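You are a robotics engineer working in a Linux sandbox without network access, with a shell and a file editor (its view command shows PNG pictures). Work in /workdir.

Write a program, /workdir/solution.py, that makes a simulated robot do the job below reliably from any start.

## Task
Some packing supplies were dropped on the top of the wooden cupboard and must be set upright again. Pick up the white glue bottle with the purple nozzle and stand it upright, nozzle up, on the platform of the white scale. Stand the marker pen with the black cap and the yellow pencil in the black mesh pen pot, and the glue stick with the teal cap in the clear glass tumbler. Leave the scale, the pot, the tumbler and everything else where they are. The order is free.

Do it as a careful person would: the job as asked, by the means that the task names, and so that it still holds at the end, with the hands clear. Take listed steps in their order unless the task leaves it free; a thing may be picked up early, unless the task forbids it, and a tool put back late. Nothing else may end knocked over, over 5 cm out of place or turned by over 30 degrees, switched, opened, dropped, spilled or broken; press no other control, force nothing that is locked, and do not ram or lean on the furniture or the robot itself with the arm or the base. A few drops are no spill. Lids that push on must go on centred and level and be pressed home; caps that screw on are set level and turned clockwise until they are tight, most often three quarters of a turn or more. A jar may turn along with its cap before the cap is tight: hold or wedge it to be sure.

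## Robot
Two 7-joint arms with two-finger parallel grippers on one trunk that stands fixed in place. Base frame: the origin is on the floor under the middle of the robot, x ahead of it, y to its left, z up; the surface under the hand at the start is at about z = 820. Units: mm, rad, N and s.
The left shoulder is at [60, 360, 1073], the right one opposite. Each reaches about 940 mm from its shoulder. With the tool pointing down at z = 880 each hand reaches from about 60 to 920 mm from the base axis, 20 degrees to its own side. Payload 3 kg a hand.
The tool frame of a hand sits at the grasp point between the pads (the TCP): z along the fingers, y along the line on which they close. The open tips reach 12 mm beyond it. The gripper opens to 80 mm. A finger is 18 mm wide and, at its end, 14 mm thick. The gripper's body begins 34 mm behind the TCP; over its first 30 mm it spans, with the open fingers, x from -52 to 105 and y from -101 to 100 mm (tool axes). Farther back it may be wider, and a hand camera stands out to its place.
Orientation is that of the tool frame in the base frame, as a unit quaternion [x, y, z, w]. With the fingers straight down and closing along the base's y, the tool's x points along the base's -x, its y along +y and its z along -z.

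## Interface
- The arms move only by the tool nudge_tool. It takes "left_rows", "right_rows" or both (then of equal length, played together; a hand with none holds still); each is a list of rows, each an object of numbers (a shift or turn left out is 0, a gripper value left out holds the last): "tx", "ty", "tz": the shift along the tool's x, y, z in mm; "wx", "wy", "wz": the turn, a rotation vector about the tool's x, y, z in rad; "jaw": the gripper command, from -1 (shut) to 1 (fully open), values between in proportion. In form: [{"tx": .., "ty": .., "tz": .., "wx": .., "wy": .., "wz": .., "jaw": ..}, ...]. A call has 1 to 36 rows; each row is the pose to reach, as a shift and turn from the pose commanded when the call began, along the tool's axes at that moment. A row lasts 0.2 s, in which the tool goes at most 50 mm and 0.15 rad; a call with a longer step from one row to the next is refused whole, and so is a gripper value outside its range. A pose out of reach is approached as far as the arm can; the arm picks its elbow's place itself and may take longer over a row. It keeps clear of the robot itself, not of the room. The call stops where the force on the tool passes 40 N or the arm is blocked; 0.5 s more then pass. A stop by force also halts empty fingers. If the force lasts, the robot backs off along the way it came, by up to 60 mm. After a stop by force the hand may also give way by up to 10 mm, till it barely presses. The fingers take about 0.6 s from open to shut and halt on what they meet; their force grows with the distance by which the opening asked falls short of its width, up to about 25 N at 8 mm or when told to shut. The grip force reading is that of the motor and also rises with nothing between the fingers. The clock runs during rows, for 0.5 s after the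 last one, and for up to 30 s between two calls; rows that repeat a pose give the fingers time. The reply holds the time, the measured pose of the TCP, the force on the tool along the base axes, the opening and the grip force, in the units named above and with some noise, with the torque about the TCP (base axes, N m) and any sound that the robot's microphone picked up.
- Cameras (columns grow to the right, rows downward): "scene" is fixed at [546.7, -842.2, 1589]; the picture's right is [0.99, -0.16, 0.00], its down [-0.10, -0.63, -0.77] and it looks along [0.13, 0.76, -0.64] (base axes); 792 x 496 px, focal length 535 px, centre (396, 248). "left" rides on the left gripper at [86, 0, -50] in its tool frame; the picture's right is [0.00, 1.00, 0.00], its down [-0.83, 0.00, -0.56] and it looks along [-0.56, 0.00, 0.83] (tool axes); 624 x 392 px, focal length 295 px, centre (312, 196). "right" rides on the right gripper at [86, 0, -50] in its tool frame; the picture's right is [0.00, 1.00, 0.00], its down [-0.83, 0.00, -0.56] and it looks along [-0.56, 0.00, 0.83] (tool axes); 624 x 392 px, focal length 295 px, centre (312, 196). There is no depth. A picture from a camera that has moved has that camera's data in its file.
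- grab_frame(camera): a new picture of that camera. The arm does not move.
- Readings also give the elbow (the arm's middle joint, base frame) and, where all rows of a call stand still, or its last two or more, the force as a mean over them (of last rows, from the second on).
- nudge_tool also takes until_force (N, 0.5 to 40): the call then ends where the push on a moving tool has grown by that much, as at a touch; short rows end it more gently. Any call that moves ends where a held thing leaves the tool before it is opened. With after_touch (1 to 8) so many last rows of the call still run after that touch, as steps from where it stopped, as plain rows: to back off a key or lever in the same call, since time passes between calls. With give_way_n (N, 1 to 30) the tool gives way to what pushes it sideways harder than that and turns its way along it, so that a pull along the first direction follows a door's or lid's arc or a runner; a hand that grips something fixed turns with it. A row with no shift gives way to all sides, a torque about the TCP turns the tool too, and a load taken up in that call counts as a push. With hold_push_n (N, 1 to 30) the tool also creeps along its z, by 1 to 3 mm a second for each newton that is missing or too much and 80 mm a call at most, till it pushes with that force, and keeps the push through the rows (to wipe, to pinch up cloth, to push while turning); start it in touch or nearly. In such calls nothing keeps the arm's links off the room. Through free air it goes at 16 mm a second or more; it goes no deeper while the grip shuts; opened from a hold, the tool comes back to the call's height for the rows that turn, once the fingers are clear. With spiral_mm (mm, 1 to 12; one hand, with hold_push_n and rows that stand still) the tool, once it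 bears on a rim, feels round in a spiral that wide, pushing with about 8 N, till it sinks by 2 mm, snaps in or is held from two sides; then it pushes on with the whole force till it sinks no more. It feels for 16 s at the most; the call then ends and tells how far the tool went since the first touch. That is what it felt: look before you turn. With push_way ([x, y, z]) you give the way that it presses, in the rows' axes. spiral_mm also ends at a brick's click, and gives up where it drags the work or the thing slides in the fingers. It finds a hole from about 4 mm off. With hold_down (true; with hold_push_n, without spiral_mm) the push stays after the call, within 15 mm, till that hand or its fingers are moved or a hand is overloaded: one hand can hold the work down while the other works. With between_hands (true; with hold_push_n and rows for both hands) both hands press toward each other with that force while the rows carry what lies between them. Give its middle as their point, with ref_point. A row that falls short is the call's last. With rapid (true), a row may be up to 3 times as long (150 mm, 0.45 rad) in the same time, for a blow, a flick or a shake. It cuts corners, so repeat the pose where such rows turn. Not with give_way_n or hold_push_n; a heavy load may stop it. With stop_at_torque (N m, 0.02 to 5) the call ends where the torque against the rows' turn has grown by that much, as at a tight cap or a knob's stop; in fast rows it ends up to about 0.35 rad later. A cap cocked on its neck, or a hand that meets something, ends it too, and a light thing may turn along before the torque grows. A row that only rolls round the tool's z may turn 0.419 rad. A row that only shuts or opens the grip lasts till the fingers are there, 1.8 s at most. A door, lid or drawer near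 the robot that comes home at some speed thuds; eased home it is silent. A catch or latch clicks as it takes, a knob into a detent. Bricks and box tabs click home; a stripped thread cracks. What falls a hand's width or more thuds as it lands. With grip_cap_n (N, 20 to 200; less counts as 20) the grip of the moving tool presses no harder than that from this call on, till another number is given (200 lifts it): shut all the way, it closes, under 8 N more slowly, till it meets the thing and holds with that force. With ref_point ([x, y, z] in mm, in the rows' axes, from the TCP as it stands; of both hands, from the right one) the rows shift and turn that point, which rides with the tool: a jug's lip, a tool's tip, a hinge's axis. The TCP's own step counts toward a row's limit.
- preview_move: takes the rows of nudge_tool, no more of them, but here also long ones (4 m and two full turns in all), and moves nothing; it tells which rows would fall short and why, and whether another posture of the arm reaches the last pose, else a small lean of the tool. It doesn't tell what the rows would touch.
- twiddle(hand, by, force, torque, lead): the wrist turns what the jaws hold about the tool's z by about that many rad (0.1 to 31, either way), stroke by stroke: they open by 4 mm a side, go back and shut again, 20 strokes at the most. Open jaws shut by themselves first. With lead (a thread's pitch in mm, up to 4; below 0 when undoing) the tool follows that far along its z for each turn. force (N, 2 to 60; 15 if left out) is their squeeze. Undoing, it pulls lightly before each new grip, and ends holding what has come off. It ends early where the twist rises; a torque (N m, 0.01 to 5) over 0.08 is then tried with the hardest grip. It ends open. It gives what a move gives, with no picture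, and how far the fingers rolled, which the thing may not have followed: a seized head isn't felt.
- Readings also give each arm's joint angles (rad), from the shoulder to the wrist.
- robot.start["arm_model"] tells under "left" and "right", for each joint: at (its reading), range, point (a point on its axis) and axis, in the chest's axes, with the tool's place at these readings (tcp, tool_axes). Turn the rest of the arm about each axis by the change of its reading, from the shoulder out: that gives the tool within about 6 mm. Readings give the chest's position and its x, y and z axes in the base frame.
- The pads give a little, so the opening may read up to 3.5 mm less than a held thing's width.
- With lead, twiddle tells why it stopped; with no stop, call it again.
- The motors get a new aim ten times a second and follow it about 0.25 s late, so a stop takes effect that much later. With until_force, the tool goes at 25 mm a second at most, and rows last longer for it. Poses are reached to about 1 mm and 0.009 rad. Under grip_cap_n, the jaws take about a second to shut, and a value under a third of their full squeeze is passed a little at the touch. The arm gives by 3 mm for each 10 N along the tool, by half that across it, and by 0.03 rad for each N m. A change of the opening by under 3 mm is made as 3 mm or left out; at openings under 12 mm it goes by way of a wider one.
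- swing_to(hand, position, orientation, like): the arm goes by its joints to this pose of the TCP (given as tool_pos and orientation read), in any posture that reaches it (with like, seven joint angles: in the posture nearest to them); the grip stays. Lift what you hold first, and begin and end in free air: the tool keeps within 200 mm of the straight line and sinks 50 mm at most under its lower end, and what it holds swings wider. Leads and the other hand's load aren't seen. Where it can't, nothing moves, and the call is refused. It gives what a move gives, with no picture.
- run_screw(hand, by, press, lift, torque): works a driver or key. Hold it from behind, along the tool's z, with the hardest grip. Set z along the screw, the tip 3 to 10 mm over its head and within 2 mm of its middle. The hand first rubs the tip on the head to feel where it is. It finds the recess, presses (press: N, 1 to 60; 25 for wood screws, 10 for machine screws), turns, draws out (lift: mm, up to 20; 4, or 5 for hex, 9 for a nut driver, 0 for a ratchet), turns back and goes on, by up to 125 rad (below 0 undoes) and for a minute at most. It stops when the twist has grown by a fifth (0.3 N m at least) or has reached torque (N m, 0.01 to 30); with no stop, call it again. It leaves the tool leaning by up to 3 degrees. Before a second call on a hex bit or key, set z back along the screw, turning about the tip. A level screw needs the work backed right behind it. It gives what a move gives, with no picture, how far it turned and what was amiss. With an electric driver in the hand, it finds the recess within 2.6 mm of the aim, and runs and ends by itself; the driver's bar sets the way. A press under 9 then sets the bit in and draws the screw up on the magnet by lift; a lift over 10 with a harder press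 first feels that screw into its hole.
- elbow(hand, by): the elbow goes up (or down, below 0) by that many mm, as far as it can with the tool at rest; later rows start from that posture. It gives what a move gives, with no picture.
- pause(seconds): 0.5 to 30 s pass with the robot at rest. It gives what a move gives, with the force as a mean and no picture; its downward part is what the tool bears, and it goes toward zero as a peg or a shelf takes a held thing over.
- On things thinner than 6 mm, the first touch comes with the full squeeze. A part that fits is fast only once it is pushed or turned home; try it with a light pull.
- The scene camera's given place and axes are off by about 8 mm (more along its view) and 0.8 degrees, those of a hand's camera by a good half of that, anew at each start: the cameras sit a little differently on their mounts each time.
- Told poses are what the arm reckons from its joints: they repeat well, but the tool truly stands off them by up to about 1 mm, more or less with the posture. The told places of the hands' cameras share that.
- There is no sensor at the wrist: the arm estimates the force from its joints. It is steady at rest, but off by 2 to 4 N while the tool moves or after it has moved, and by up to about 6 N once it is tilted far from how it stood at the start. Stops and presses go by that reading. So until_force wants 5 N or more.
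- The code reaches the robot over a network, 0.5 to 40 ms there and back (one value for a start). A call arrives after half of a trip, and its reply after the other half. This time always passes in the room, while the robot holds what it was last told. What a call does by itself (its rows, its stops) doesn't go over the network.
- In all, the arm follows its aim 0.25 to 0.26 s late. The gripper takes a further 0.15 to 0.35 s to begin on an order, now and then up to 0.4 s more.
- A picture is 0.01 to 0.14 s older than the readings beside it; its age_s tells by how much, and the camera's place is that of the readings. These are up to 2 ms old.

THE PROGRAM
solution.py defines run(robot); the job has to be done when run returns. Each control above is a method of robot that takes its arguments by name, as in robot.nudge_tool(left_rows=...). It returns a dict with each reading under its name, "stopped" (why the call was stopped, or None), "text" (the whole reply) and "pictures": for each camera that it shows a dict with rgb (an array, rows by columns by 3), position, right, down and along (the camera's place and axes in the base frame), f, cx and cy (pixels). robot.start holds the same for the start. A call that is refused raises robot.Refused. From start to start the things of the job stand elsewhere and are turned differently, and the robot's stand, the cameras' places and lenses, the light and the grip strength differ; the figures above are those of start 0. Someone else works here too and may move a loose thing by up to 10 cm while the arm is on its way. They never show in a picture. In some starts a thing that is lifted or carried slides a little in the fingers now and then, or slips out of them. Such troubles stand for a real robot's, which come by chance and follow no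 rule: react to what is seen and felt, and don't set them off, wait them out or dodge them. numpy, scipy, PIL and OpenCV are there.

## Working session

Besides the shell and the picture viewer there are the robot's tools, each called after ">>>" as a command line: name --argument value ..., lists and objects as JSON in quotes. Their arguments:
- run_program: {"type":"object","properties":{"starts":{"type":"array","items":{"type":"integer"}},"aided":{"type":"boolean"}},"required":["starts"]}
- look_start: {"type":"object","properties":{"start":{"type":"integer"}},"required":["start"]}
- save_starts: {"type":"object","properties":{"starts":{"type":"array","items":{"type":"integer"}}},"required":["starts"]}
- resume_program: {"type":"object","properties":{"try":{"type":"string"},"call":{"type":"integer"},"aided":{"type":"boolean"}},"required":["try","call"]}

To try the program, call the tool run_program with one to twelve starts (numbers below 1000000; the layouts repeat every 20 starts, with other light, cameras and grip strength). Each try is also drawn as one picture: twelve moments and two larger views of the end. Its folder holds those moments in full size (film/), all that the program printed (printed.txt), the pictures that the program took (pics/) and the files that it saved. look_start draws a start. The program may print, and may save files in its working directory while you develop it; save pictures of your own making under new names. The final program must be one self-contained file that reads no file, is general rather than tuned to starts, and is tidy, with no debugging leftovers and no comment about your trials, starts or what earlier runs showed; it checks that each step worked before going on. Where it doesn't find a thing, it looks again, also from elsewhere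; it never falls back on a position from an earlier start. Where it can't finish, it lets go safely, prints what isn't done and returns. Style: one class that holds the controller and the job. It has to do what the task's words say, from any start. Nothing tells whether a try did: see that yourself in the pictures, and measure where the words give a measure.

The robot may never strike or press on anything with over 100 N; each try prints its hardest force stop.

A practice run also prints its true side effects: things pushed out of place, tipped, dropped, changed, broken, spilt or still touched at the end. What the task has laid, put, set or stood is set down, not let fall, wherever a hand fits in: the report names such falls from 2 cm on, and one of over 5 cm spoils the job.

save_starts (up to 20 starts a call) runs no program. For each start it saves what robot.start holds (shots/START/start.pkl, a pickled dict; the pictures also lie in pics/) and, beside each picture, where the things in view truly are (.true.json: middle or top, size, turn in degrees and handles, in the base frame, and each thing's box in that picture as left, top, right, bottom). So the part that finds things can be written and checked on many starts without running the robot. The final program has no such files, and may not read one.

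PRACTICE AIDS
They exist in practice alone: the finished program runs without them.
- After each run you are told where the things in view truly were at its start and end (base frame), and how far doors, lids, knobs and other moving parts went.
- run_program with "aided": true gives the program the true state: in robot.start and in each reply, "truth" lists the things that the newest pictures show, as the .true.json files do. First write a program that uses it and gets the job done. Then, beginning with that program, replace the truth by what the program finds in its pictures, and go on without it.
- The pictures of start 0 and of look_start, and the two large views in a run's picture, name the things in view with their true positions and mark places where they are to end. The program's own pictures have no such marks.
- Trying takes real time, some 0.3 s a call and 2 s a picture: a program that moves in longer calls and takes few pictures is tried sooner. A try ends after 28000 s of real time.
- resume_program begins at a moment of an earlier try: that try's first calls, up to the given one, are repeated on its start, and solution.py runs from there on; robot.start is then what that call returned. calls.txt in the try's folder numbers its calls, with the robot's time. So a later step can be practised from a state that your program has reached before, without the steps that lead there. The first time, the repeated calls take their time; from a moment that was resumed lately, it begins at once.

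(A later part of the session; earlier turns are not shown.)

```bash
cd /workdir/dev; cat p1_vision.py
```

```text
"""Stands the glue bottle on the scale, the marker and the pencil in the pen pot and the glue stick in the tumbler.

The hand cameras survey the cupboard's top. They are calibrated on its grain, the things of the job are found by their
colours and outlines, and whatever else stands there is mapped as clutter to keep clear of. Each thing is then taken
with a grasp that also suits its home, if need be by way of a free spot, lowered till it touches and let go. It is
looked at before it is gripped, while it is held and after it is let go, and a step that fails is planned anew.

Lengths are in mm and poses are 4x4 matrices in the base frame. A thing's z axis runs from its foot to its head.
"world" is what is known so far: the top's height and ranges (z, x, y), the things' poses, the distance to the clutter,
the arms and their postures. A "view" is a picture with its camera's pose; a thing's "home" is where it is to stand.
"""
import math
from contextlib import suppress
from types import SimpleNamespace as Record

import cv2
import numpy as np
from scipy import ndimage
from scipy.sparse.csgraph import dijkstra
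from scipy.spatial.distance import cdist
from scipy.spatial.transform import Rotation

HANDS = ("left", "right")
OTHER = {"left": "right", "right": "left"}
SIDE = {"left": 1, "right": -1}
UP = np.array([0.0, 0.0, 1.0])

# The layers of a view's tones: colour classes, then light and tint. Tints are logarithms of red and blue over green.
WHITE, BLACK, PURPLE, TEAL, YELLOW, WOOD, PLAIN, GREY, LIGHT, RED, BLUE = range(11)
WOOD_TINT, TONE_UNIT = np.array([0.29, -0.32]), np.float32(4000)
# The space ahead of the robot that is mapped, and the size of its cells.
ROOM_X, ROOM_Y, ROOM_HEIGHT, CELL = (440, 1160), (-920, 1040), 434, 7.0

# Outlines from foot to head: place along the axis, half width, half thickness, colour from there on.
OUTLINES = {
    "glue stick": [(-48.5, 12.2, 12.2, WHITE), (-31.4, 12.2, 12.2, TEAL), (-28.4, 12.2, 12.2, WHITE),
                   (13, 12.2, 12.2, TEAL), (48.5, 12, 12, TEAL)],
    "glue bottle": [(-87.5, 30, 18, WHITE), (-82, 33, 21, WHITE), (4, 33, 21, WHITE), (12, 31.5, 20.3, WHITE),
                    (20, 27.3, 18.5, WHITE), (42.5, 12.5, 12.5, WHITE), (46, 12.5, 12.5, PURPLE),
                    (46.5, 14.2, 14.2, PURPLE), (61, 14.2, 14.2, PURPLE), (65, 7, 7, PURPLE), (87.5, 2.8, 2.8, PURPLE)],
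    "marker": [(-67.5, 8, 8, BLACK), (-59.3, 8.6, 8.6, WHITE), (18.8, 8.6, 8.6, BLACK), (58, 8.6, 8.6, BLACK),
               (67.5, 7.7, 7.7, BLACK)],
    "pencil": [(-86, 0.6, 0.6, PLAIN), (-75, 2.6, 2.6, YELLOW), (-68, 3.8, 3.8, YELLOW), (62, 3.8, 3.8, PLAIN),
               (86, 3.5, 3.5, PLAIN)],
}
CUPS = {"pen pot": Record(radius=38.5, wall=2.0, height=93.5, floor=3.0),
        "tumbler": Record(radius=38.7, wall=1.5, height=92.0, floor=11.5)}
SCALE = Record(half=np.array([110.0, 85.0]), height=18.0, pan_shift=18.0, pan_half=70.0)
HOMES = {"glue stick": "tumbler", "glue bottle": "scale", "marker": "pen pot", "pencil": "pen pot"}

# Where a thing may be held: place along its axis, roll about it, how far the tips pass the axis, cost.
HOLDS = {
    "glue stick": [(40, 0, 9.5, 3), (33, 0, 9.5, 1), (22, 0, 9.5, 0), (5, 0, 9.5, 0)],
    "glue bottle": [(along, roll, bite, cost + abs(along + 25) / 20) for along in range(-70, 1, 10)
                    for roll, bite, cost in ((0, 13, 0), (0, 9, 1), (10, 9, 3), (170, 9, 3), (90, 5, 1))]
                   + [(54, roll, 10, 4) for roll in (0, 45, 90, 135)],
    "marker": [(along, 0, 6.5, (along / 47) ** 6) for along in (-56, -35, -12, 8, 32, 40, 46, 56)],
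    "pencil": [(along, 0, 3.5, (along / 55) ** 4) for along in (-58, -40, -20, 0, 20, 38, 55, 72)],
}
# Angles between the fingers and the thing's axis.
SLANTS = (0, 15, 30, 45, 57, 65, 77, 90, 105, 120)
# Where along its axis the bottle's weight acts, and how far from there the pads can hold it level.
BOTTLE_BALANCE, LONGEST_LEVER = -22.0, 55.0

# How well a thing has to fit to count as found, and how much weight one view may have in a fit.
SURE = {"pen pot": 0.25, "tumbler": 0.18, "scale": 0.45,
        "glue stick": 0.53, "glue bottle": 0.6, "marker": 0.6, "pencil": 0.6}
VIEW_WEIGHT = 10.0

# First looks of the left hand, mirrored for the right, from above the front edge: place, turn, tilt, way of the tilt.
SURVEY = [((580, 170, 1130), 0, 0, 0), ((570, 250, 1130), -45, 0, 0), ((570, 400, 1130), 0, 0, 0),
          ((570, 600, 1130), -35, 0, 0), ((570, 560, 1150), 0, 30, 0), ((570, 200, 1150), 30, 30, 30)]
# Places of a camera relative to what it looks at.
LOOKS = ((-50, -30, 290), (-170, 110, 260), (-120, -170, 260), (0, 150, 250))
ROUND_LOOKS = ((0, 0, 300), (-30, -130, 280), (-60, -260, 220), (-30, 130, 280), (-60, 260, 220))
PARKING = np.array([480.0, 470.0, 1170.0])
# Lengths of the strokes toward a thing, up with it and down with it.
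HOVER, LIFT, SETTING = 110.0, 120.0, 70.0
# The costs of a move from which another way is sought: by a second grasp, and by a closer look at the clutter.
DETOUR, CRAMPED = 8.0, 9.0
# Margins around the clutter's hull, which is never too small: the usual one, then those for want of any other way.
CAUTIONS = (4.0, -3.0, -10.0, -17.0)


# ---------------------------------------------------------------- geometry

def altered(record, **changes):
    """A copy of a record with some fields changed."""
    return Record(**{**vars(record), **changes})


def unit(v):
    v = np.asarray(v, float)
    return v / (np.linalg.norm(v, axis=-1, keepdims=True) + 1e-12)


def length(v):
    return np.linalg.norm(v, axis=-1)


def turn(rotvec):
    return Rotation.from_rotvec(rotvec).as_matrix()


def heading(azimuth, tilt=90.0):
    """Unit vectors that lean from the vertical by tilt toward azimuth (degrees)."""
    a, t = np.broadcast_arrays(np.radians(azimuth), np.radians(tilt))
    return np.stack([np.sin(t) * np.cos(a), np.sin(t) * np.sin(a), np.cos(t)], -1)


def frame(place, z, x):
    """4x4 poses at place whose z axis is z and whose x axis is as near to x as can be."""
    place, z, x = np.broadcast_arrays(place, unit(z), x)
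    x = unit(x - z * (x * z).sum(-1, keepdims=True))
    pose = np.zeros(z.shape[:-1] + (4, 4))
    pose[..., :3, :], pose[..., 3, 3] = np.stack([x, np.cross(z, x), z, place], -1), 1
    return pose


def shifted(pose, shift):
    pose = pose + np.zeros(np.shape(shift)[:-1] + (4, 4))
    pose[..., :3, 3] += shift
    return pose


def pointing(place, spin=0.0, tilt=0.0, way=0.0):
    """The pose of a tool that points down, spun about the vertical, then tilted toward a way (degrees)."""
    axes = turn(np.radians(tilt) * heading(way - 90)) @ heading([spin + 180, spin], [90, 180]).T
    return frame(np.array(place, float), axes[:, 1], axes[:, 0])


def moved(pose, points):
    """Points given in a pose's frame, in the frame that holds the pose."""
    return points @ np.swapaxes(pose[..., :3, :3], -1, -2) + pose[..., None, :3, 3]


def tilt_of(axis):
    return np.degrees(np.arccos(np.clip(axis[..., 2], -1, 1)))


def combinations(*choices):
    """Every combination of these choices, as one array for each."""
    return [a.ravel() for a in np.meshgrid(*choices, indexing="ij")]


def ramp(value, low, high):
    """0 at low, 1 at high, in proportion between them."""
    return np.clip((value - low) / (high - low), 0, 1)


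def make_shape(outline):
    """A surface mesh, rings by angles, of a thing with this outline; flat rings are boxier than ellipses."""
    rows = np.array(outline, float)
    rings = [rows[0] * (1, 0.3, 0.3, 1), rows[0] * (1, 0.9, 0.9, 1)]
    for a, b in zip(rows, rows[1:]):
        count = math.ceil((b[0] - a[0]) / 6)
        rings += [np.r_[a[:3] + (b[:3] - a[:3]) * k / count, a[3]] for k in range(count)]
    rings = np.array(rings + [rows[-1], rows[-1] * (1, 0.9, 0.9, 1), rows[-1] * (1, 0.3, 0.3, 1)])
    angle = np.linspace(0, 2 * np.pi, 32, endpoint=False)
    power = 1 + rings[:, 1:2] / rings[:, 2:3]
    bulge = (np.abs(np.cos(angle)) ** power + np.abs(np.sin(angle)) ** power) ** (-1 / power)
    points = np.stack(np.broadcast_arrays(rings[:, 1:2] * bulge * np.cos(angle), rings[:, 2:3] * bulge * np.sin(angle),
                                          rings[:, :1]), -1)
    along = unit(np.diff(points, axis=0))
    along = np.concatenate([along[:1], along[1:] + along[:-1], along[-1:]])
    normals = unit(np.cross(np.roll(points, -1, 1) - np.roll(points, 1, 1), along))
    return Record(rows=rows, points=points, normals=normals, colours=rings[:, 3].astype(int),
                  half=rows[-1, 0], round=np.allclose(rows[:, 1], rows[:, 2]))


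SHAPES = {name: make_shape(outline) for name, outline in OUTLINES.items()}


def half_width(shape, along, side=1):
    """Half the width (side 1) or thickness (side 2) of a shape at that place along its axis."""
    return np.interp(along, shape.rows[:, 0], shape.rows[:, side])


def thing_gap(shape, pose, points):
    """About how far points lie outside a shape."""
    x, y, along = np.moveaxis((points - pose[:3, 3]) @ pose[:3, :3], -1, 0)
    radius = np.hypot(x, y) + 1e-6
    skin_at = radius / (np.hypot(x / half_width(shape, along), y / half_width(shape, along, 2)) + 1e-9)
    side, end = radius - np.minimum(skin_at, half_width(shape, along)), np.abs(along) - shape.half
    return np.minimum(np.maximum(side, end), 0) + np.hypot(np.maximum(side, 0), np.maximum(end, 0))


def lowest(shape, pose):
    """Height of the lowest point of a shape at these poses."""
    up, rows = pose[..., 2, None, :], shape.rows
    return (up[..., 3] + up[..., 2] * rows[:, 0] - np.hypot(up[..., 0] * rows[:, 1], up[..., 1] * rows[:, 2])).min(-1)


def resting(shape, pose, z):
    """These poses, raised or lowered so that the shape rests at height z."""
    return shifted(pose, (z - lowest(shape, pose))[..., None] * UP)


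# ---------------------------------------------------------------- pictures

def make_view(picture, hand):
    """A view from a hand's camera; clear marks the pixels that count."""
    axes = Rotation.from_matrix(np.stack([picture["right"], picture["down"], picture["along"]], 1)).as_matrix()
    view = Record(hand=hand, f=picture["f"], mid=np.array([picture["cx"], picture["cy"]]) - 0.5,
                  told=(np.array(picture["position"], float), axes),
                  rgb=picture["rgb"], clear=np.ones(picture["rgb"].shape[:2], np.uint8))
    correct(view, np.zeros(6))
    return view


def correct(view, error):
    """Sets a view's camera to its told pose plus this shift and turn."""
    place, axes = view.told
    view.place, view.axes = place + axes @ error[:3], axes @ turn(error[3:])


def project(view, points):
    local = (points - view.place) @ view.axes
    return view.mid + view.f * local[..., :2] / np.maximum(local[..., 2:], 1e-3)


def rays(view, pixels):
    return np.concatenate([(pixels - view.mid) / view.f, np.ones(pixels.shape[:-1] + (1,))], -1) @ view.axes.T


def on_level(view, pixels, z):
    """The points at height z that these pixels show."""
    way = rays(view, pixels)
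    return view.place + way * ((z - view.place[2]) / np.minimum(way[..., 2], -1e-6))[..., None]


def read(image, pixels, how=cv2.INTER_LINEAR):
    return cv2.remap(image, np.clip(pixels, -9, 9999).astype(np.float32), None, how)


def shown(view, pixels):
    """Which of these pixels lie in the clear part of a view."""
    return read(view.clear, pixels, cv2.INTER_NEAREST) > 0


def share_shown(view, points):
    return shown(view, project(view, points[None])).mean()


def outline_mask(view, solids, grow=0):
    """The pixels that these convex solids, each given by points, cover in a view."""
    mask = np.zeros(view.clear.shape, np.uint8)
    for points in solids:
        points = points[(points - view.place) @ view.axes[:, 2] > 10]
        if len(points) > 2:
            cv2.fillConvexPoly(mask, cv2.convexHull(np.rint(project(view, points)).astype(np.int32)), 1)
    return cv2.dilate(mask, np.ones((2 * grow + 1,) * 2, np.uint8)) > 0


def hiding(view, solids):
    """A view without the pixels that these solids cover."""
    return altered(view, clear=view.clear * ~outline_mask(view, solids, 4))


def level_grid(z, step, x=ROOM_X, y=ROOM_Y):
    return np.stack(np.broadcast_arrays(np.arange(*x, step)[:, None], np.arange(*y, step), z), -1).astype(np.float32)


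def draped(view, image, grid, how=cv2.INTER_LINEAR):
    """An image of a view as it falls on a level grid."""
    corner = grid[0, 0].astype(float)
    steps = (grid[[0, -1], [-1, 0]] - corner) / (np.array(grid.shape[1::-1])[:, None] - 1)
    local = np.vstack([steps, corner - view.place]) @ view.axes
    warp = np.c_[view.f * local[:, :2] + view.mid * local[:, 2:], local[:, 2]].T
    image = cv2.warpPerspective(image, warp, grid.shape[1::-1], flags=how | cv2.WARP_INVERSE_MAP)
    image[grid @ view.axes[:, 2].astype(np.float32) < view.place @ view.axes[:, 2]] = 0
    return image


def covered(view, grid, slant=np.inf):
    """Where a view shows a level grid, at most at that slant (mm aside for each mm down)."""
    off = grid - view.place.astype(np.float32)
    steep = np.hypot(off[..., 0], off[..., 1]) < -slant * off[..., 2]
    return draped(view, view.clear, grid, cv2.INTER_NEAREST) * steep


def nearness(view, grid):
    """How much a view counts at each point of a grid."""
    return np.minimum(300 / length(grid - view.place.astype(np.float32)), 1) ** 3


def logarithm(view):
    return np.log(cv2.GaussianBlur(view.rgb.astype(np.float32), (0, 0), 0.6) + 8)


def tint(log):
    return log[..., [0, 2]] - log[..., [1]]


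def colour_cast(views, z):
    """A camera's colour cast, from how it shows the wood."""
    grid = level_grid(z, 8, (650, 950), (-500, 500))
    tints = np.concatenate([tint(draped(view, logarithm(view), grid)[covered(view, grid) > 0]) for view in views])
    return np.median(tints[tints[:, 0] - tints[:, 1] > 0.3], 0) - WOOD_TINT


def nearby_mean(value, weight, spread=1):
    """At each pixel the weighted mean of value nearby, from farther off where there is no weight nearby."""
    small = [cv2.resize(a, None, fx=0.25, fy=0.25, interpolation=cv2.INTER_AREA) for a in (value * weight, weight)]
    total, mass = 1e-6 * value.mean(), 1e-6
    for blur, share in ((2.5 * spread, 1), (8 * spread, 0.05), (30, 0.002)):
        total = total + share * cv2.GaussianBlur(small[0], (0, 0), blur)
        mass = mass + share * cv2.GaussianBlur(small[1], (0, 0), blur)
    return cv2.resize(total / mass, value.shape[::-1])


def classify(view, cast):
    """Gives a view its tones: how well each pixel fits each colour class, then its light and its tint."""
    log = logarithm(view)
    light, (red, blue) = log[..., 1], np.moveaxis(tint(log) - cast.astype(np.float32), -1, 0)
    wood = ramp(np.hypot(red - 0.27, blue + 0.3), 0.3, 0.12)
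    grey = ramp(np.hypot(red + 0.01, blue), 0.3, 0.12)
    over = light - nearby_mean(light, wood * view.clear)
    layers = (grey * ramp(over, -0.05, 0.3), grey * ramp(over, 0.1, -0.25),
              ramp(blue, 0.12, 0.35) * ramp(red, 0, 0.12), ramp(red, -0.17, -0.4) * ramp(np.abs(blue), 0.25, 0.12),
< truncated lines 321-367 >
...n(views), 10.0]
    mix = np.zeros((len(views), 7, len(spread)))
    mix[:, 6, -1] = 1
    for i, view in enumerate(views):
        for start in (6 * HANDS.index(view.hand), 12 + 6 * i):
            mix[i, :6, start:start + 6] = np.eye(6)
    state, probes = np.zeros(len(spread)), np.diag([0.1] * 3 + [1e-4] * 3 + [0.1])

    def land(errors):
        spots = np.zeros(which.shape + (2,))
        for i, (view, error) in enumerate(zip(views, errors)):
            correct(view, error[:6])
            spots[which == i] = on_level(view, pixels[which == i], z + error[6])[:, :2]
        return spots

    for reach, scales in ((14, (6, 4, 3, 2, 1.5, 1, 1)), (4, (1.5, 1, 0.8, 0.8))):
        which, pixels = match_top(views, z + state[-1], reach)
        for scale in scales:
            spots = land(mix @ state)
            slopes = np.stack([(land(mix @ state + d) - spots) / d.sum() for d in probes], -1) @ mix[which]
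            gap = spots[:, 0] - spots[:, 1]
            weight = 1 / (1 + (gap ** 2).sum(1) / scale ** 2)
            lhs = ((slopes[:, 0] - slopes[:, 1]) * weight[:, None, None]).reshape(-1, len(spread)) * spread
            rhs = lhs.T @ (gap * weight[:, None]).ravel() + state / spread
            state = state - spread * np.linalg.solve(lhs.T @ lhs + np.eye(len(spread)), rhs)
        land(mix @ state)
    return dict(zip(HANDS, state[:12].reshape(2, 6))), z + state[-1]


# ---------------------------------------------------------------- finding things

def level_map(views, which, grid):
    """The means of these tones over a level grid; near views count more."""
    total, mass = 0, 0.021
    for view in views:
        weight = covered(view, grid) * nearness(view, grid)
        total, mass = total + cv2.split(draped(view, tones_of(view, which), grid)) * weight[None], mass + weight
    return total / mass


def slid(image, cells):
    """The image as read that many cells (rows, columns) farther on."""
    return cv2.warpAffine(image, np.float32([[1, 0, cells[1]], [0, 1, cells[0]]]), image.shape[1::-1],
                          flags=cv2.INTER_LINEAR | cv2.WARP_INVERSE_MAP)


def peaks(score, count, apart):
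    """Rows and columns of the highest scores that lie apart."""
    score, found = score.copy(), []
    for _ in range(count):
        r, c = np.unravel_index(score.argmax(), score.shape)
        found.append((r, c))
        score[max(r - apart, 0):r + apart + 1, max(c - apart, 0):c + apart + 1] = -9
    return found


def search(shape, views, z, x, y, leaning, step=3.0):
    """The likeliest poses of a shape that lies, stands or maybe leans on the top, by its colours."""
    colours = [c for c in np.unique(shape.colours) if c != PLAIN]
    grid, levels = level_grid(z, step, x, y), {}

    def tone(colour, point):
        height = round((point[2] - z) / 12) * 12 if point[2] - z > 25 else round((point[2] - z) / 4) * 4
        if height not in levels:
            levels[height] = level_map(views, colours, level_grid(z + height, step, x, y))
        return slid(levels[height][colours.index(colour)], point[:2] / step)

    along = np.linspace(4 - shape.half, shape.half - 4, 12)
    colour = shape.rows[np.searchsorted(shape.rows[:, 0], along) - 1, 3].astype(int)
    aims = [(0, 0)] + [(a, t) for t in (15, 30, 45, 65) for a in range(0, 360, 20) if leaning]
    aims += [(a, 90) for a in range(0, 360, 5)] + [(0, 180)]
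    poses = [resting(shape, frame(np.zeros(3), heading(a, t), heading(a + 90)), z) for a, t in aims]
    best, which = np.full(grid.shape[:2], -9.0), np.zeros(grid.shape[:2], int)
    for k, pose in enumerate(poses):
        score = 1.0
        for c in colours:
            contrast = -sum(tone(c, pose[:3, 3] + s * pose[:3, 2]) for s in along[colour == PLAIN])
            for s in along[colour == c]:
                point, side = pose[:3, 3] + s * pose[:3, 2], (half_width(shape, s) + 7) * pose[:3, 0]
                contrast = contrast + tone(c, point) - 0.4 * (tone(c, point + side) + tone(c, point - side))
            score = score * np.maximum(contrast / (colour == c).sum(), 0.02)
        which[score > best] = k
        best = np.maximum(best, score)
    return [shifted(poses[which[r, c]], grid[r, c] * (1, 1, 0)) for r, c in peaks(best, 5, 4)]


def edge_points(shape, pose, view):
    """Points of a shape's contour and colour borders in a view, their outward ways, the colours in and outside."""
    points, normals, eye = shape.points, shape.normals, (view.place - pose[:3, 3]) @ pose[:3, :3]
    facing = (normals * unit(eye - points)).sum(-1)
    colours = np.broadcast_to(shape.colours[:, None], facing.shape)
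    found = []
    for axis in (0, 1):
        after = np.roll(facing, -1, axis)
        cut = facing * after < 0
        cut[-1] &= axis == 1
        share = (facing[cut] / (facing[cut] - after[cut]))[:, None]
        spot, way = (a[cut] + share * (np.roll(a, -1, axis)[cut] - a[cut]) for a in (points, normals))
        found.append((spot, way, colours[cut], np.full(len(spot), PLAIN)))
    for ring in np.flatnonzero(np.diff(shape.colours)) + 1:
        spot = points[ring][facing[ring] > 0.3]
        found.append((spot, np.tile(UP, (len(spot), 1)), np.full(len(spot), shape.colours[ring - 1]),
                      np.full(len(spot), shape.colours[ring])))
    spot, way, inside, outside = (np.concatenate(part) for part in zip(*found))
    if not shape.round:  # The bottle's cap may hide its body.
        sights = spot + np.arange(8, 100, 8)[:, None, None] * unit(eye - spot)
        keep = (thing_gap(shape, np.eye(4), sights).min(0) > -1) & (length(eye - spot) > 35)
        spot, way, inside, outside = (a[keep] for a in (spot, way, inside, outside))
    return moved(pose, spot), way @ pose[:3, :3].T, inside, outside


def find_edges(shape, pose, view, reach, known):
    """For each edge point in a view: how far off (mm) the picture has that edge, how clearly, and how clearly here."""
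    spot, way, inside, outside = edge_points(shape, pose, view)
    if len(spot) < 4:
        return None
    at, sight = project(view, spot), unit(spot - view.place)
    keep = shown(view, at[None])[0] & (length(np.cross(way, sight)) > 0.3)
    if keep.sum() < 4:
        return None
    spot, way, inside, outside, at, sight = (a[keep] for a in (spot, way, inside, outside, at, sight))
    way = unit(way - sight * (way * sight).sum(1, keepdims=True))
    across = project(view, spot + way) - at
    zoom = np.minimum(length(across), 1.3)
    wide = max(int(reach * np.median(zoom)), 2)
    steps = np.arange(-wide - 3, wide + 4)
    line = at[:, None] + steps[:, None] * (across / zoom[:, None])[:, None]
    tones, there, each = read(view.tones, line) / TONE_UNIT, shown(view, line), np.arange(len(spot))
    step = (tones[:, :-6] + tones[:, 1:-5] + tones[:, 2:-4] - tones[:, 4:-2] - tones[:, 5:-1] - tones[:, 6:]) / 3
    plain = np.tanh(length(step[..., LIGHT:] / (0.5, 0.35, 0.35)))
    classed = (step[each, :, inside] - step[each, :, outside]) / np.where(outside == PLAIN, 1, 2)[:, None]
    if known:
        neutral, beside = (inside <= BLACK)[:, None], (outside <= BLACK)[:, None]
        in_shade = np.where(neutral & beside, np.tanh(step[..., LIGHT] * (outside - inside)[:, None] / 0.6),
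                            0.8 * step[..., GREY] * (1.0 * neutral - beside))
        classed = np.where(neutral | beside, np.maximum(classed, in_shade), classed)
    clarity = (0.6 * classed + 0.4 * plain) * there[:, :-6] * there[:, 6:]
    k = (clarity * (1 - 0.3 * (steps[3:-3] / wide) ** 2))[:, 1:-1].argmax(1) + 1
    off = k - wide + np.clip(summit(clarity[each, k - 1], clarity[each, k], clarity[each, k + 1]), -0.5, 0.5)
    blending = tones[each, :, inside][:, [wide + 1, wide + 5]].min(1) * (inside <= BLACK) * (outside == PLAIN)
    here = np.maximum(clarity[:, wide - 1:wide + 2].max(1), 0.5 * blending)
    return spot, way, off / zoom, np.maximum(clarity[each, k], 0), zoom, here, inside


def pencil_ends(pose, views):
    """How well a pencil's ends suit this pose (1 at best): neither is yellow, and the eraser is pink."""
    ends = pose[:3, 3] + np.outer((-88, -84, -80, 67, 73, 79, 83), pose[:3, 2])[None]
    seen = np.array([shown(view, project(view, ends))[0] for view in views])
    tones = np.array([read(view.tones, project(view, ends))[0] for view in views]) / TONE_UNIT
    yellow = (tones[..., YELLOW] * seen).sum(0) / (seen.sum(0) + 1e-6)
    pink = ramp(tones[..., RED] + tones[..., BLUE], 0.05, 0.25) * seen
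    return 0.92 + 0.08 * pink[:, -2:].max() - yellow.mean()


def fit(shape, pose, views, freedom, known=False, reaches=(9, 7, 5, 4, 3, 3)):
    """Fits a shape's edges to the views. Each row of freedom is a likely error: a shift and a turn about its middle.

    Gives the pose and how well it fits (0 to 1). Of a thing known to be about there, less is asked."""
    state, pose = np.zeros(len(freedom)), pose.copy()
    for reach in reaches:
        edges = [e for e in (find_edges(shape, pose, view, reach, known) for view in views) if e]
        if not edges:
            return pose, 0.0
        spot, way, off, clarity, zoom, here, colour = (np.concatenate(part) for part in zip(*edges))
        source = np.repeat(np.arange(len(edges)), [len(e[0]) for e in edges])
        slope = np.hstack([way, np.cross(spot - pose[:3, 3], way)]) @ freedom.T
        change = np.zeros(len(freedom))
        for scale in (reach, reach / 2, reach / 3):
            weight = (clarity * zoom / (1 + ((off - slope @ change) / scale) ** 2)) ** 2
            weight /= np.maximum(np.bincount(source, weight) / VIEW_WEIGHT, 1)[source]
            lhs = slope.T @ (slope * weight[:, None]) + np.eye(len(freedom))
            change = np.linalg.solve(lhs, slope.T @ (off * weight) - state)
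        state, twist = state + change, change @ freedom
        pose[:3, 3] += twist[:3]
        pose[:3, :3] = turn(twist[3:]) @ pose[:3, :3]
    unseen, parts = 0.6 if known else 0.35, [colour == c for c in np.unique(shape.colours) if c != PLAIN]
    each = [np.average(here[part], weights=zoom[part]) if part.sum() > 3 else unseen for part in parts]
    quality = float(np.sqrt(max(min(each), 0) * max(each))) * min(len(spot) / 30, 1)
    return pose, quality * pencil_ends(pose, views) if shape is SHAPES["pencil"] else quality


def loose(shift=10.0, angle=0.2):
    """The freedom of a fit in which a thing may be off every way."""
    return np.diag([shift] * 3 + [angle] * 3)


def shows_depth(views, point):
    """Whether the views see a point from different sides."""
    views = [view for view in views if (np.abs(project(view, point) - view.mid) < view.mid + 20).all()]
    sights = [unit(point - view.place) for view in views]
    return len(sights) > 1 and length(np.ptp(sights, axis=0)) > 0.2


def settle(shape, pose, views, z, known=False):
    """Fits a shape that lies or stands flat at height z. Other poses count if they are known or seen in depth."""
    deep = shows_depth(views, pose[:3, 3])
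    pose, quality = fit(shape, pose, views, loose() if deep else loose(2, 0.02), known)
    tilt, low = tilt_of(pose[:3, 2]), lowest(shape, pose) - z
    if min(tilt, abs(tilt - 90), 180 - tilt) < 13 and -15 < low < (6 if known and not deep else 15):
        lying = 45 < tilt < 135
        axis = pose[:3, 2] * ((1, 1, 0) if lying else UP)
        across = pose[:3, 0] + 1e-6 if not lying else UP if abs(pose[2, 0]) > 0.7 else np.cross(UP, axis)
        flat, freedom = frame(pose[:3, 3], axis, across), loose(2, 0.1) if known and not deep else loose()
        again = fit(shape, resting(shape, flat, z), views, freedom[[0, 1, 5]], known, (8, 5, 4, 3, 3))
        if again[1] > quality - 0.12:
            return again
    return pose, quality * (1 if known else 0.9 if deep and low > -25 else 0.5)


def fit_held(shape, pose, tool, views):
    """Fits a thing that may have slid or swung between the pads. A swing shows well only from the side."""
    (x, y, z), axis, arm = tool[:3, :3].T, pose[:3, 2], pose[:3, 3] - tool[:3, 3]
    spine = np.outer(np.linspace(-1, 1, 11), shape.half * UP)
    aside = any(share_shown(view, moved(pose, spine)) * abs(unit(pose[:3, 3] - view.place) @ y) > 0.25
                for view in views)
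    shifts = (4 * axis, (4 if aside else 1.5) * np.cross(y, axis), y)
    turns = (0.02 * x, (0.15 if aside else 0.02) * y, 0.02 * z, 0.1 * axis)
    freedom = np.array([np.r_[way, 0, 0, 0] for way in shifts] + [np.r_[np.cross(way, arm), way] for way in turns])
    fits = [fit(shape, pose, views, loose(0.5, 0.005), True, (3, 3))]
    angles = (0, 12, -12, 25, -25, 40, -40) if aside or not shape.round else (0,)
    for angle, slides, enough in [(a, (0, -9, 9, -18, 18), 0.7) for a in angles] + [(0, (-27, 27, -36, 36), 0.45)]:
        swung = tool @ frame(np.zeros(3), heading(0, angle), (1, 0, 0)) @ np.linalg.inv(tool) @ pose
        if len(fits) > 1 and max(quality for _, quality in fits) >= enough:
            continue
        for slide in slides:
            there, quality = fit(shape, shifted(swung, slide * swung[:3, 2]), views, freedom, True)
            fits.append((there, quality - 0.1 * ramp(length(moved(there - pose, spine)).max(), 2, 15)))
    return max(fits, key=lambda fitted: fitted[1])


def rim_scores(views, cup, z, x, y, step=1.25):
    """Over a grid of middles: how much of the thin dark ring of a cup's rim shows there."""
    grid = level_grid(z + cup.height - 0.7, step, (x[0] - 50, x[1] + 50), (y[0] - 50, y[1] + 50))
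    ways = heading(np.arange(0, 180, 22.5))[:, :2]
    total, mass, score = np.zeros((len(ways),) + grid.shape[:2], np.float32), 0, 0
    for view in views:
        weight = cv2.erode(covered(view, grid), np.ones((9, 9), np.uint8)) * nearness(view, grid)
        light = draped(view, tones_of(view, LIGHT), grid, cv2.INTER_CUBIC)
        for ridge, way in zip(total, ways * (2 + cup.wall) / step):
            ridge += weight * np.clip((np.minimum(slid(light, way), slid(light, -way)) - light) / 0.2, 0, 1)
        mass += weight
    total /= mass + 0.02
    for k, way in enumerate(heading(np.arange(0, 360, 7.5))[:, :2] / step):
        ridge = total[round(k / 3) % len(ways)]
        score = score + slid(ridge, way * cup.radius) - slid(ridge, way * (cup.radius + 8))
    return grid, score / 48


def find_cup(name, views, z, x, y, poses):
    """The pose of the pen pot (a rim over a dark floor) or of the tumbler (a rim over none), and how well it fits."""
    grid, score = rim_scores(views, CUPS[name], z, x, y)
    grid[..., 2] = z + 3
    dark = ramp(cv2.blur(level_map(views, [BLACK], grid)[0], (37, 37)), 0.25, 0.55)
    merit = score * (0.2 + dark if name == "pen pot" else 1.2 - dark)
    for cup in CUPS.keys() & poses.keys():
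        far = length(grid[..., :2] - poses[cup][:2, 3])
        merit *= np.where(far < 8, 1.6, 1) if cup == name else far > 60
    r, c = peaks(merit, 1, 1)[0]
    return frame(np.r_[grid[r, c, :2], z], UP, (1, 0, 0)), score[r, c]
```

```bash
cd /workdir/dev; cat debug.py lg.py rv.py an.py t10.py; ls /workdir/runs | tail -30
```

```text
"""dev wrapper: logs steps (vs truth when aided) to log.txt, views to views.pkl"""
import time,pickle,traceback,numpy as np,sol as M
from scipy.spatial.transform import Rotation as Rot
np.set_printoptions(precision=1,suppress=True,linewidth=220)
NAMES={'glue stick':'glue stick','glue bottle':'craft glue bottle','marker':'marker pen','pencil':'pencil','scale':'kitchen scale','pen pot':'pen pot','tumbler':'tumbler'}
def d(o):
    g=o.grasp; return f"{o.hand[0]} s{g.pose[2,3]:.0f} phi{M.tilt_of(-g.pose[:3,2]):.0f} w{g.width:.0f}/{o.opening:.0f} g{g.cost:.1f} [t{M.tilt_of(-o.tool[:3,2]):.0f} cam{'v' if o.tool[2,0]<-.05 else '^'} c{o.cost:.1f}] @{o.thing[:3,3]}"
class Spy:
    def __init__(s,robot,log):
        s.r=robot; s.start=robot.start; s.Refused=robot.Refused; s.log=log; s.n=0; s.truth={}; s.t=0; s.fresh=set(); s.pic=None; s.J=None; s.rel=None
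        s.note(robot.start)
    def note(s,r):
        s.fresh=set()
        for t in r.get('truth') or []:
            o=s.truth.get(t['name']); s.truth[t['name']]=t; s.fresh.add(t['name'])
            if o and 'centre' in t and 'centre' in o and s.J:
                dd=np.array(t['centre'])-o['centre']; h=s.J.held and NAMES[s.J.held.name]==t['name']
                if not h and (np.abs(dd).max()>1.5 or abs(t.get('tilt',0)-o.get('tilt',0))>2) and 'card' not in t['name']: s.log(f"   TRUE {t['name']} moved {dd} to {t['centre']} tilt {t.get('tilt')}")
                if h:
                    hand=s.J.held.hand
                    if hand+'_tool_pos' in r:
                        rel=Rot.from_quat(r[hand+'_orientation']).inv().apply(np.array(t['centre'])-r[hand+'_tool_pos'])
                        if s.rel is None or np.abs(rel-s.rel).max()>2.5: s.log(f"   INHAND {rel} w{r[hand+'_width']} g{r[hand+'_grip_force']} z{t['centre'][2]}"); s.rel=rel
        if s.J and not s.J.held: s.rel=None
        s.t=r.get('t',s.t)
    def __getattr__(s,name):
        def f(**k):
            s.n+=1
            try: r=getattr(s.r,name)(**k)
            except s.Refused as e:
                s.log(f"   REFUSED {name} {e} {k if name=='swing_to' else ''} from {s.J.world.postures}".replace('\n',' ')); raise
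            s.note(r)
            if name=='grab_frame': s.pic=r['pictures'][k['camera']]
            h=k.get('hand') or ('left' if 'left_rows' in k else 'right')
            if r.get('stopped'): s.log(f"   stop[{name}] {r['stopped'][24:200]} F{r[h+'_contact_force']} z{r[h+'_tool_pos'][2]}")
            for l in r['text'].split('\n'):
                if any(w in l for w in('short','sound','heard','out of reach','microphone')): s.log('   TEXT '+l[:160])
            if name=='swing_to':
                e=np.abs(np.array(r[h+'_joint angles'])-k['like']).max()
                if e>0.15: s.log(f'   swing posture off {e:.2f}')
            return r
        return f
def run(robot,body=None):
    f=open('log.txt','w'); t0=time.time(); store=open('views.pkl','wb'); count=[0]
    def log(x): f.write(f'{spy.n:3d} {spy.t:4.0f}s {x}\n'); f.flush()
    spy=Spy(robot,log); J=M.Job(spy); J.log=log; J.spy=spy; spy.J=J
    def wrap(obj,name,after=None,before=None):
        g=getattr(obj,name)
        def w(*a,**k):
            if before: before(*a,**k)
            t=time.time(); r=g(*a,**k)
            if after: after(r,time.time()-t,*a,**k)
            return r
        setattr(obj,name,w)
    def err(name,P):
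        t=spy.truth.get(NAMES[name])
        if not t: return ''
        return f" err{P[:3,3][:3 if name in M.SHAPES else 2]-t['centre'][:3 if name in M.SHAPES else 2]} tt{t['tilt']}"
    def mv(r,dt,pic,hand):
        r.id=count[0]; count[0]+=1; r.pic=pic
    wrap(M,'make_view',mv)
    def sn(r,dt,*h):
        for v in r:
            pickle.dump(('view',v.id,dict(pic=v.pic,hand=v.hand,robot=v.robot,mount=J.mounts[v.hand],cast=J.casts.get(v.hand),truth=dict(spy.truth),n=spy.n)),store)
        store.flush()
    wrap(J,'snap',sn)
    def light(): return M.Record(**{k:(dict(v) if k in('poses','postures') else v) for k,v in vars(J.world).items() if k!='clutter'})
    def fd(r,dt,world,name,views,x,y):
        ids=[v.id for v in views]; P,q=r
        log(f" find {name} v{ids if len(ids)<5 else len(ids)} q{q:.2f} {P[:3,3]} t{M.tilt_of(P[:3,2]):.0f}{err(name,P)} ({dt:.1f}s)")
        pickle.dump(('find',spy.n,dict(world=light(),name=name,ids=ids,x=x,y=y,result=r,held=J.held and (J.held.name,J.held_pose()))),store)
    wrap(M,'find',fd)
    pre={}
    def cg0(views): pre['p']=J.held_pose(); pickle.dump(('grip',spy.n,dict(held=J.held,tool=J.tool(J.held.hand),ids=[v.id for v in views])),store)
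    def cg(r,dt,views):
        P=J.held_pose(); a=np.degrees(np.arccos(np.clip(P[:3,2]@pre['p'][:3,2],-1,1)))
        q=M.fit(M.SHAPES[J.held.name],P,views,M.loose(1e-3,1e-5),True,(3,))[1]
        log(f" grip v{[v.id for v in views]} ok=True q{q:.2f} moved{(P-pre['p'])[:3,3]} {a:.1f}deg tilt{M.tilt_of(P[:3,2]):.0f}{err(J.held.name,P)} w{J.width(J.held.hand)} ({dt:.1f}s)")
    wrap(J,'check_grip',cg,cg0)
    def pm(r,dt,world,name):
        log(f"PLAN {name} c{world.caution:.0f}: "+('NONE' if r is None else f"{d(r.take)} -> {'HOME' if r.home else 'stage'} {d(r.put)}")+f' ({dt:.1f}s)')
        pickle.dump(('plan',spy.n,dict(world=light(),name=name)),store)
    wrap(M,'plan_move',pm)
    wrap(J,'plan_put',lambda r,dt,*a: log(f" put {'HOME' if r[0] else 'stage'} {d(r[1])} ({dt:.1f}s)"))
    def rt(r,dt,world,hand,goal,load,carrying,spread,stride):
        if r is None or len(r)>2 or dt>1.5: log(f"  route {hand} {r and len(r)} ({dt:.1f}s)")
        if r is None: pickle.dump(('route',spy.n,dict(world=light(),other=world.other,args=(hand,goal,load,carrying,spread,stride))),store)
    wrap(M,'route',rt)
    wrap(J,'aim',lambda r,dt,w,hand,places,costs,t: None if r else log(f'  aim {hand} failed {t}'))
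    def wa(r,dt,o):
        h=M.OTHER[J.held.hand]; c=(J.tool(h)@J.world.arms[h].camera)[:3,3]-o.thing[:3,3]; log(f"  watch d{M.length(c):.0f} el{90-M.tilt_of(M.unit(c)):.0f} side{abs(M.unit(c)@o.tool[:3,1]):.2f} ({dt:.1f}s)")
    wrap(J,'watch',wa)
    wrap(J,'let_go',None,lambda: log('LET GO'))
    wrap(J,'take',lambda r,dt,name,o,t: log(f' take -> {r} w{J.width(o.hand)} F{J.readings[o.hand+"_contact_force"]}'))
    wrap(J,'lower',lambda r,dt,home,o: log(f' lower -> {r} dz{J.tool(o.hand)[2,3]-o.tool[2,3]:.1f}'))
    wrap(J,'review',None,lambda: log('REVIEW'))
    wrap(J,'learn_room',lambda r,dt,v: log(f'room z{J.world.z:.1f} {np.array(J.world.x)} {np.array(J.world.y)} ({dt:.0f}s)'))
    cams={}
    def lc(r,dt,views,afresh=False): cams.update({v.id:(v.place,v.axes) for v in views}); pickle.dump(('clutter',spy.n,dict(world=light(),held=np.packbits(J.world.clutter<=0),shape=J.world.clutter.shape,cams=cams,casts=J.casts)),store)
    wrap(J,'learn_clutter',lc)
    wrap(J,'back_off',None,lambda: log('BACK OFF '+traceback.format_exc().strip().split('\n')[-1][:150]))
    try: (body or M.Job.run)(J)
    except Exception: log(traceback.format_exc()); print('CRASH',traceback.format_exc()[-300:])
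    import resource; log(f'end real {time.time()-t0:.0f}s cpu {time.process_time():.0f} rss {resource.getrusage(0).ru_maxrss//1024}'); store.close()
"""compact log: lg.py RUN [from [to]] ; hides good finds unless -a"""
import sys,re,glob
a=[x for x in sys.argv[1:] if x!='-a']; lo=int(a[1]) if len(a)>1 else 0; hi=int(a[2]) if len(a)>2 else 1e9
for l in open(sorted(glob.glob('/workdir/runs/'+a[0]+'*'))[0]+'/log.txt'):
    l=l.rstrip(); m=re.match(r'\s*(\d+) ',l)
    if m and not lo<=int(m[1])<=hi: continue
    if '-a' not in sys.argv:
        e=re.search(r'err\[([^\]]*)\]',l); q=re.search(r' q(\d\.\d+)',l)
        if e and max(abs(float(x)) for x in e[1].split())<4.5:
            if ' find ' in l and float(q[1])>(0.25 if 'pot' in l else .18 if 'tumbler' in l else .6): continue
            if ' grip ' in l and 'ok=True' in l and float(re.search(r'([\d.]+)deg',l)[1])<4: continue
        if any(w in l for w in(' room z','take -> True','lower -> True',' put HOME',' put stage',' watch d')): continue
        if 'changed by as much' in l: l=l[:10]+' touch '+l[l.index(' F['):]
    l=re.sub(r'\(\d+\.\ds\)','',l); l=re.sub(r'\[ +','[',l); l=re.sub(r'(\d)\.( |\])',r'\1\2',l); l=re.sub(r'(\d\d\d)\.\d',r'\1',l); l=re.sub(' +',' ',l).replace('glue ','')
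    print(l[:190])
"""load a run's records: R=load('007_start1'); R.view(id) ; draw overlays"""
import pickle,sys,glob,numpy as np,cv2,sol as M
from lib import sheet
from scipy.spatial.transform import Rotation as Rot
np.set_printoptions(precision=1,suppress=True,linewidth=200)
NAMES={'glue stick':'glue stick','glue bottle':'craft glue bottle','marker':'marker pen','pencil':'pencil','scale':'kitchen scale','pen pot':'pen pot','tumbler':'tumbler'}
class Run:
    def __init__(s,name):
        d=sorted(glob.glob('/workdir/runs/'+name+'*'))[0]; f=open(d+'/views.pkl','rb'); s.recs=[]; s.raw={}
        while True:
            try: r=pickle.load(f)
            except EOFError: break
            if r[0]=='view': s.raw[r[1]]=r[2]
            else: s.recs.append(r)
        c=[r for r in s.recs if r[0]=='clutter']
        s.cams=c[-1][2]['cams'] if c else {}; s.casts=c[-1][2]['casts'] if c else None; s.cl=c
    def view(s,i):
        d=s.raw[i]; v=M.make_view(d['pic'],d['hand']); v.id=i; v.robot=d['robot']; v.rgb=d['pic']['rgb']; M.correct(v,d['mount'])
        if i in s.cams: v.place,v.axes=s.cams[i]
        v.clear=(~M.outline_mask(v,v.robot,8)).astype(np.uint8); M.classify(v,d['cast'] if i not in s.cams and d['cast'] is not None else s.casts[d['hand']]); v.truth=d['truth']
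        return v
    def world(s,rec):
        w=rec[2]['world']; w.caution=getattr(w,'caution',4.); c=[r for r in s.cl if r[1]<=rec[1]][-1][2]
        held=np.unpackbits(c['held'])[:np.prod(c['shape'])].reshape(c['shape'])>0
        w.clutter=M.distances(held)-np.maximum(M.distances(~held)-7,0); w.failed=getattr(w,'failed',[]); return w
    def finds(s,name=None): return [r for r in s.recs if r[0]=='find' and name in(None,r[2]['name'])]
def draw(v,items,zoom=1,crop=None):
    im=v.rgb.copy(); im[v.clear==0]=im[v.clear==0]*0.6+np.array([60,0,0]); im=cv2.resize(im,None,fx=zoom,fy=zoom,interpolation=cv2.INTER_CUBIC)
    for name,P,col in items:
        pts=M.edge_points(M.SHAPES[name],P,v)[0] if name in M.SHAPES else M.solid(name,P)
        for p in M.project(v,pts):
            if np.abs(p).max()<3000: cv2.circle(im,tuple(np.rint((p+.5)*zoom-.5).astype(int)),1,col,-1)
    return im
if __name__=='__main__':
    R=Run(sys.argv[1]); ids=[int(a) for a in sys.argv[2].split(',')]; ims=[]
    for i in ids:
        v=R.view(i); it=[(r[2]['name'],r[2]['result'][0],(0,255,0)) for r in R.finds() if i in r[2]['ids'] and len(r[2]['ids'])<5]
        it+=[(r[2]['held'].name,r[2]['tool']@np.linalg.inv(r[2]['held'].grasp.pose),(255,255,0)) for r in R.recs if r[0]=='grip' and i in r[2]['ids']]
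        ims.append(draw(v,it))
    sheet(ims,'a',2 if len(ims)<5 else 3,1.0 if len(ims)<5 else .85,ids)
"""anomalies in logs"""
import sys,re,glob
for a in sys.argv[1:]:
  for f in sorted(glob.glob(f'../runs/{a}*/log.txt')):
    print('==',f[8:-8]); plans=[]
    for l in open(f):
        l=l.rstrip(); bad=any(w in l for w in('aim ','NONE','REFUSED','TEXT','False','LET GO','None (','Traceback','posture off','BACK'))
        m=re.search(r' q([\d.-]+) .*err\[([^\]]*)\]',l)
        if m:
            e=max(abs(float(x)) for x in m[2].split()); q=float(m[1]); cup='pen pot' in l or 'tumbler' in l
            lim=.3 if 'pen pot' in l else .24 if 'tumbler' in l else .55 if 'grip' in l or 'scale' in l else .66
            bad|=e>4.5 or q<lim
        if 'TRUE' in l and any(w in l for w in('pot','tumbler','scale ','twine','stamp','water','fan','sponge','tape','pad')): bad=True
        if 'stop[' in l and 'as much as was asked' not in l and 'left the tool' not in l: bad=True
        if 'PLAN' in l and 'NONE' not in l: plans.append(re.sub(r'.*PLAN (glue )?(\w+) c(-?\d+): (\w) s(-?\d+) phi(\d+).*-> (\w).*',r'\2/\4\5,\6\7',l))
        if bad or 'end real' in l: print(l[:165])
    print(' '.join(plans))
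"""replay the finds of a run with the present code: t10.py RUN [name]"""
from rv import *
import time
R=Run(sys.argv[1]); C={}
for r in R.finds():
    d=r[2]; n=d['name']
    if n not in M.SHAPES or len(d['ids'])>6 or (len(sys.argv)>2 and sys.argv[2] not in n): continue
    V=[R.view(i) for i in d['ids']]; t=V[-1].truth.get(NAMES[n]); W=d['world']
    if d['held']: V=[M.hiding(v,[M.solid(*d['held'])]) for v in V]
    if len(sys.argv)>3: W.poses.pop(n,None)
    P,q=M.find(W,n,V,d['x'],d['y']); P0,q0=d['result']
    print(r[1],n[-6:],d['ids'],'known' if n in W.poses else '', f'was q{q0:.2f} t{M.tilt_of(P0[:3,2]):.0f} e{np.linalg.norm(P0[:3,3]-t["centre"]):.0f} | now q{q:.2f} t{M.tilt_of(P[:3,2]):.0f} e{np.linalg.norm(P[:3,3]-t["centre"]):.0f} true t{t["tilt"]} deep{int(M.shows_depth(V,P[:3,3]))}')
015_start71
015_start72
015_start73
015_start74
015_start75
015_start76
016_start100
016_start101
016_start102
016_start104
016_start106
016_start107
016_start110
016_start113
016_start116
016_start117
016_start118
016_start119
017_start120
017_start123
017_start125
017_start126
017_start128
017_start129
017_start131
017_start132
017_start134
017_start135
017_start136
017_start139
```

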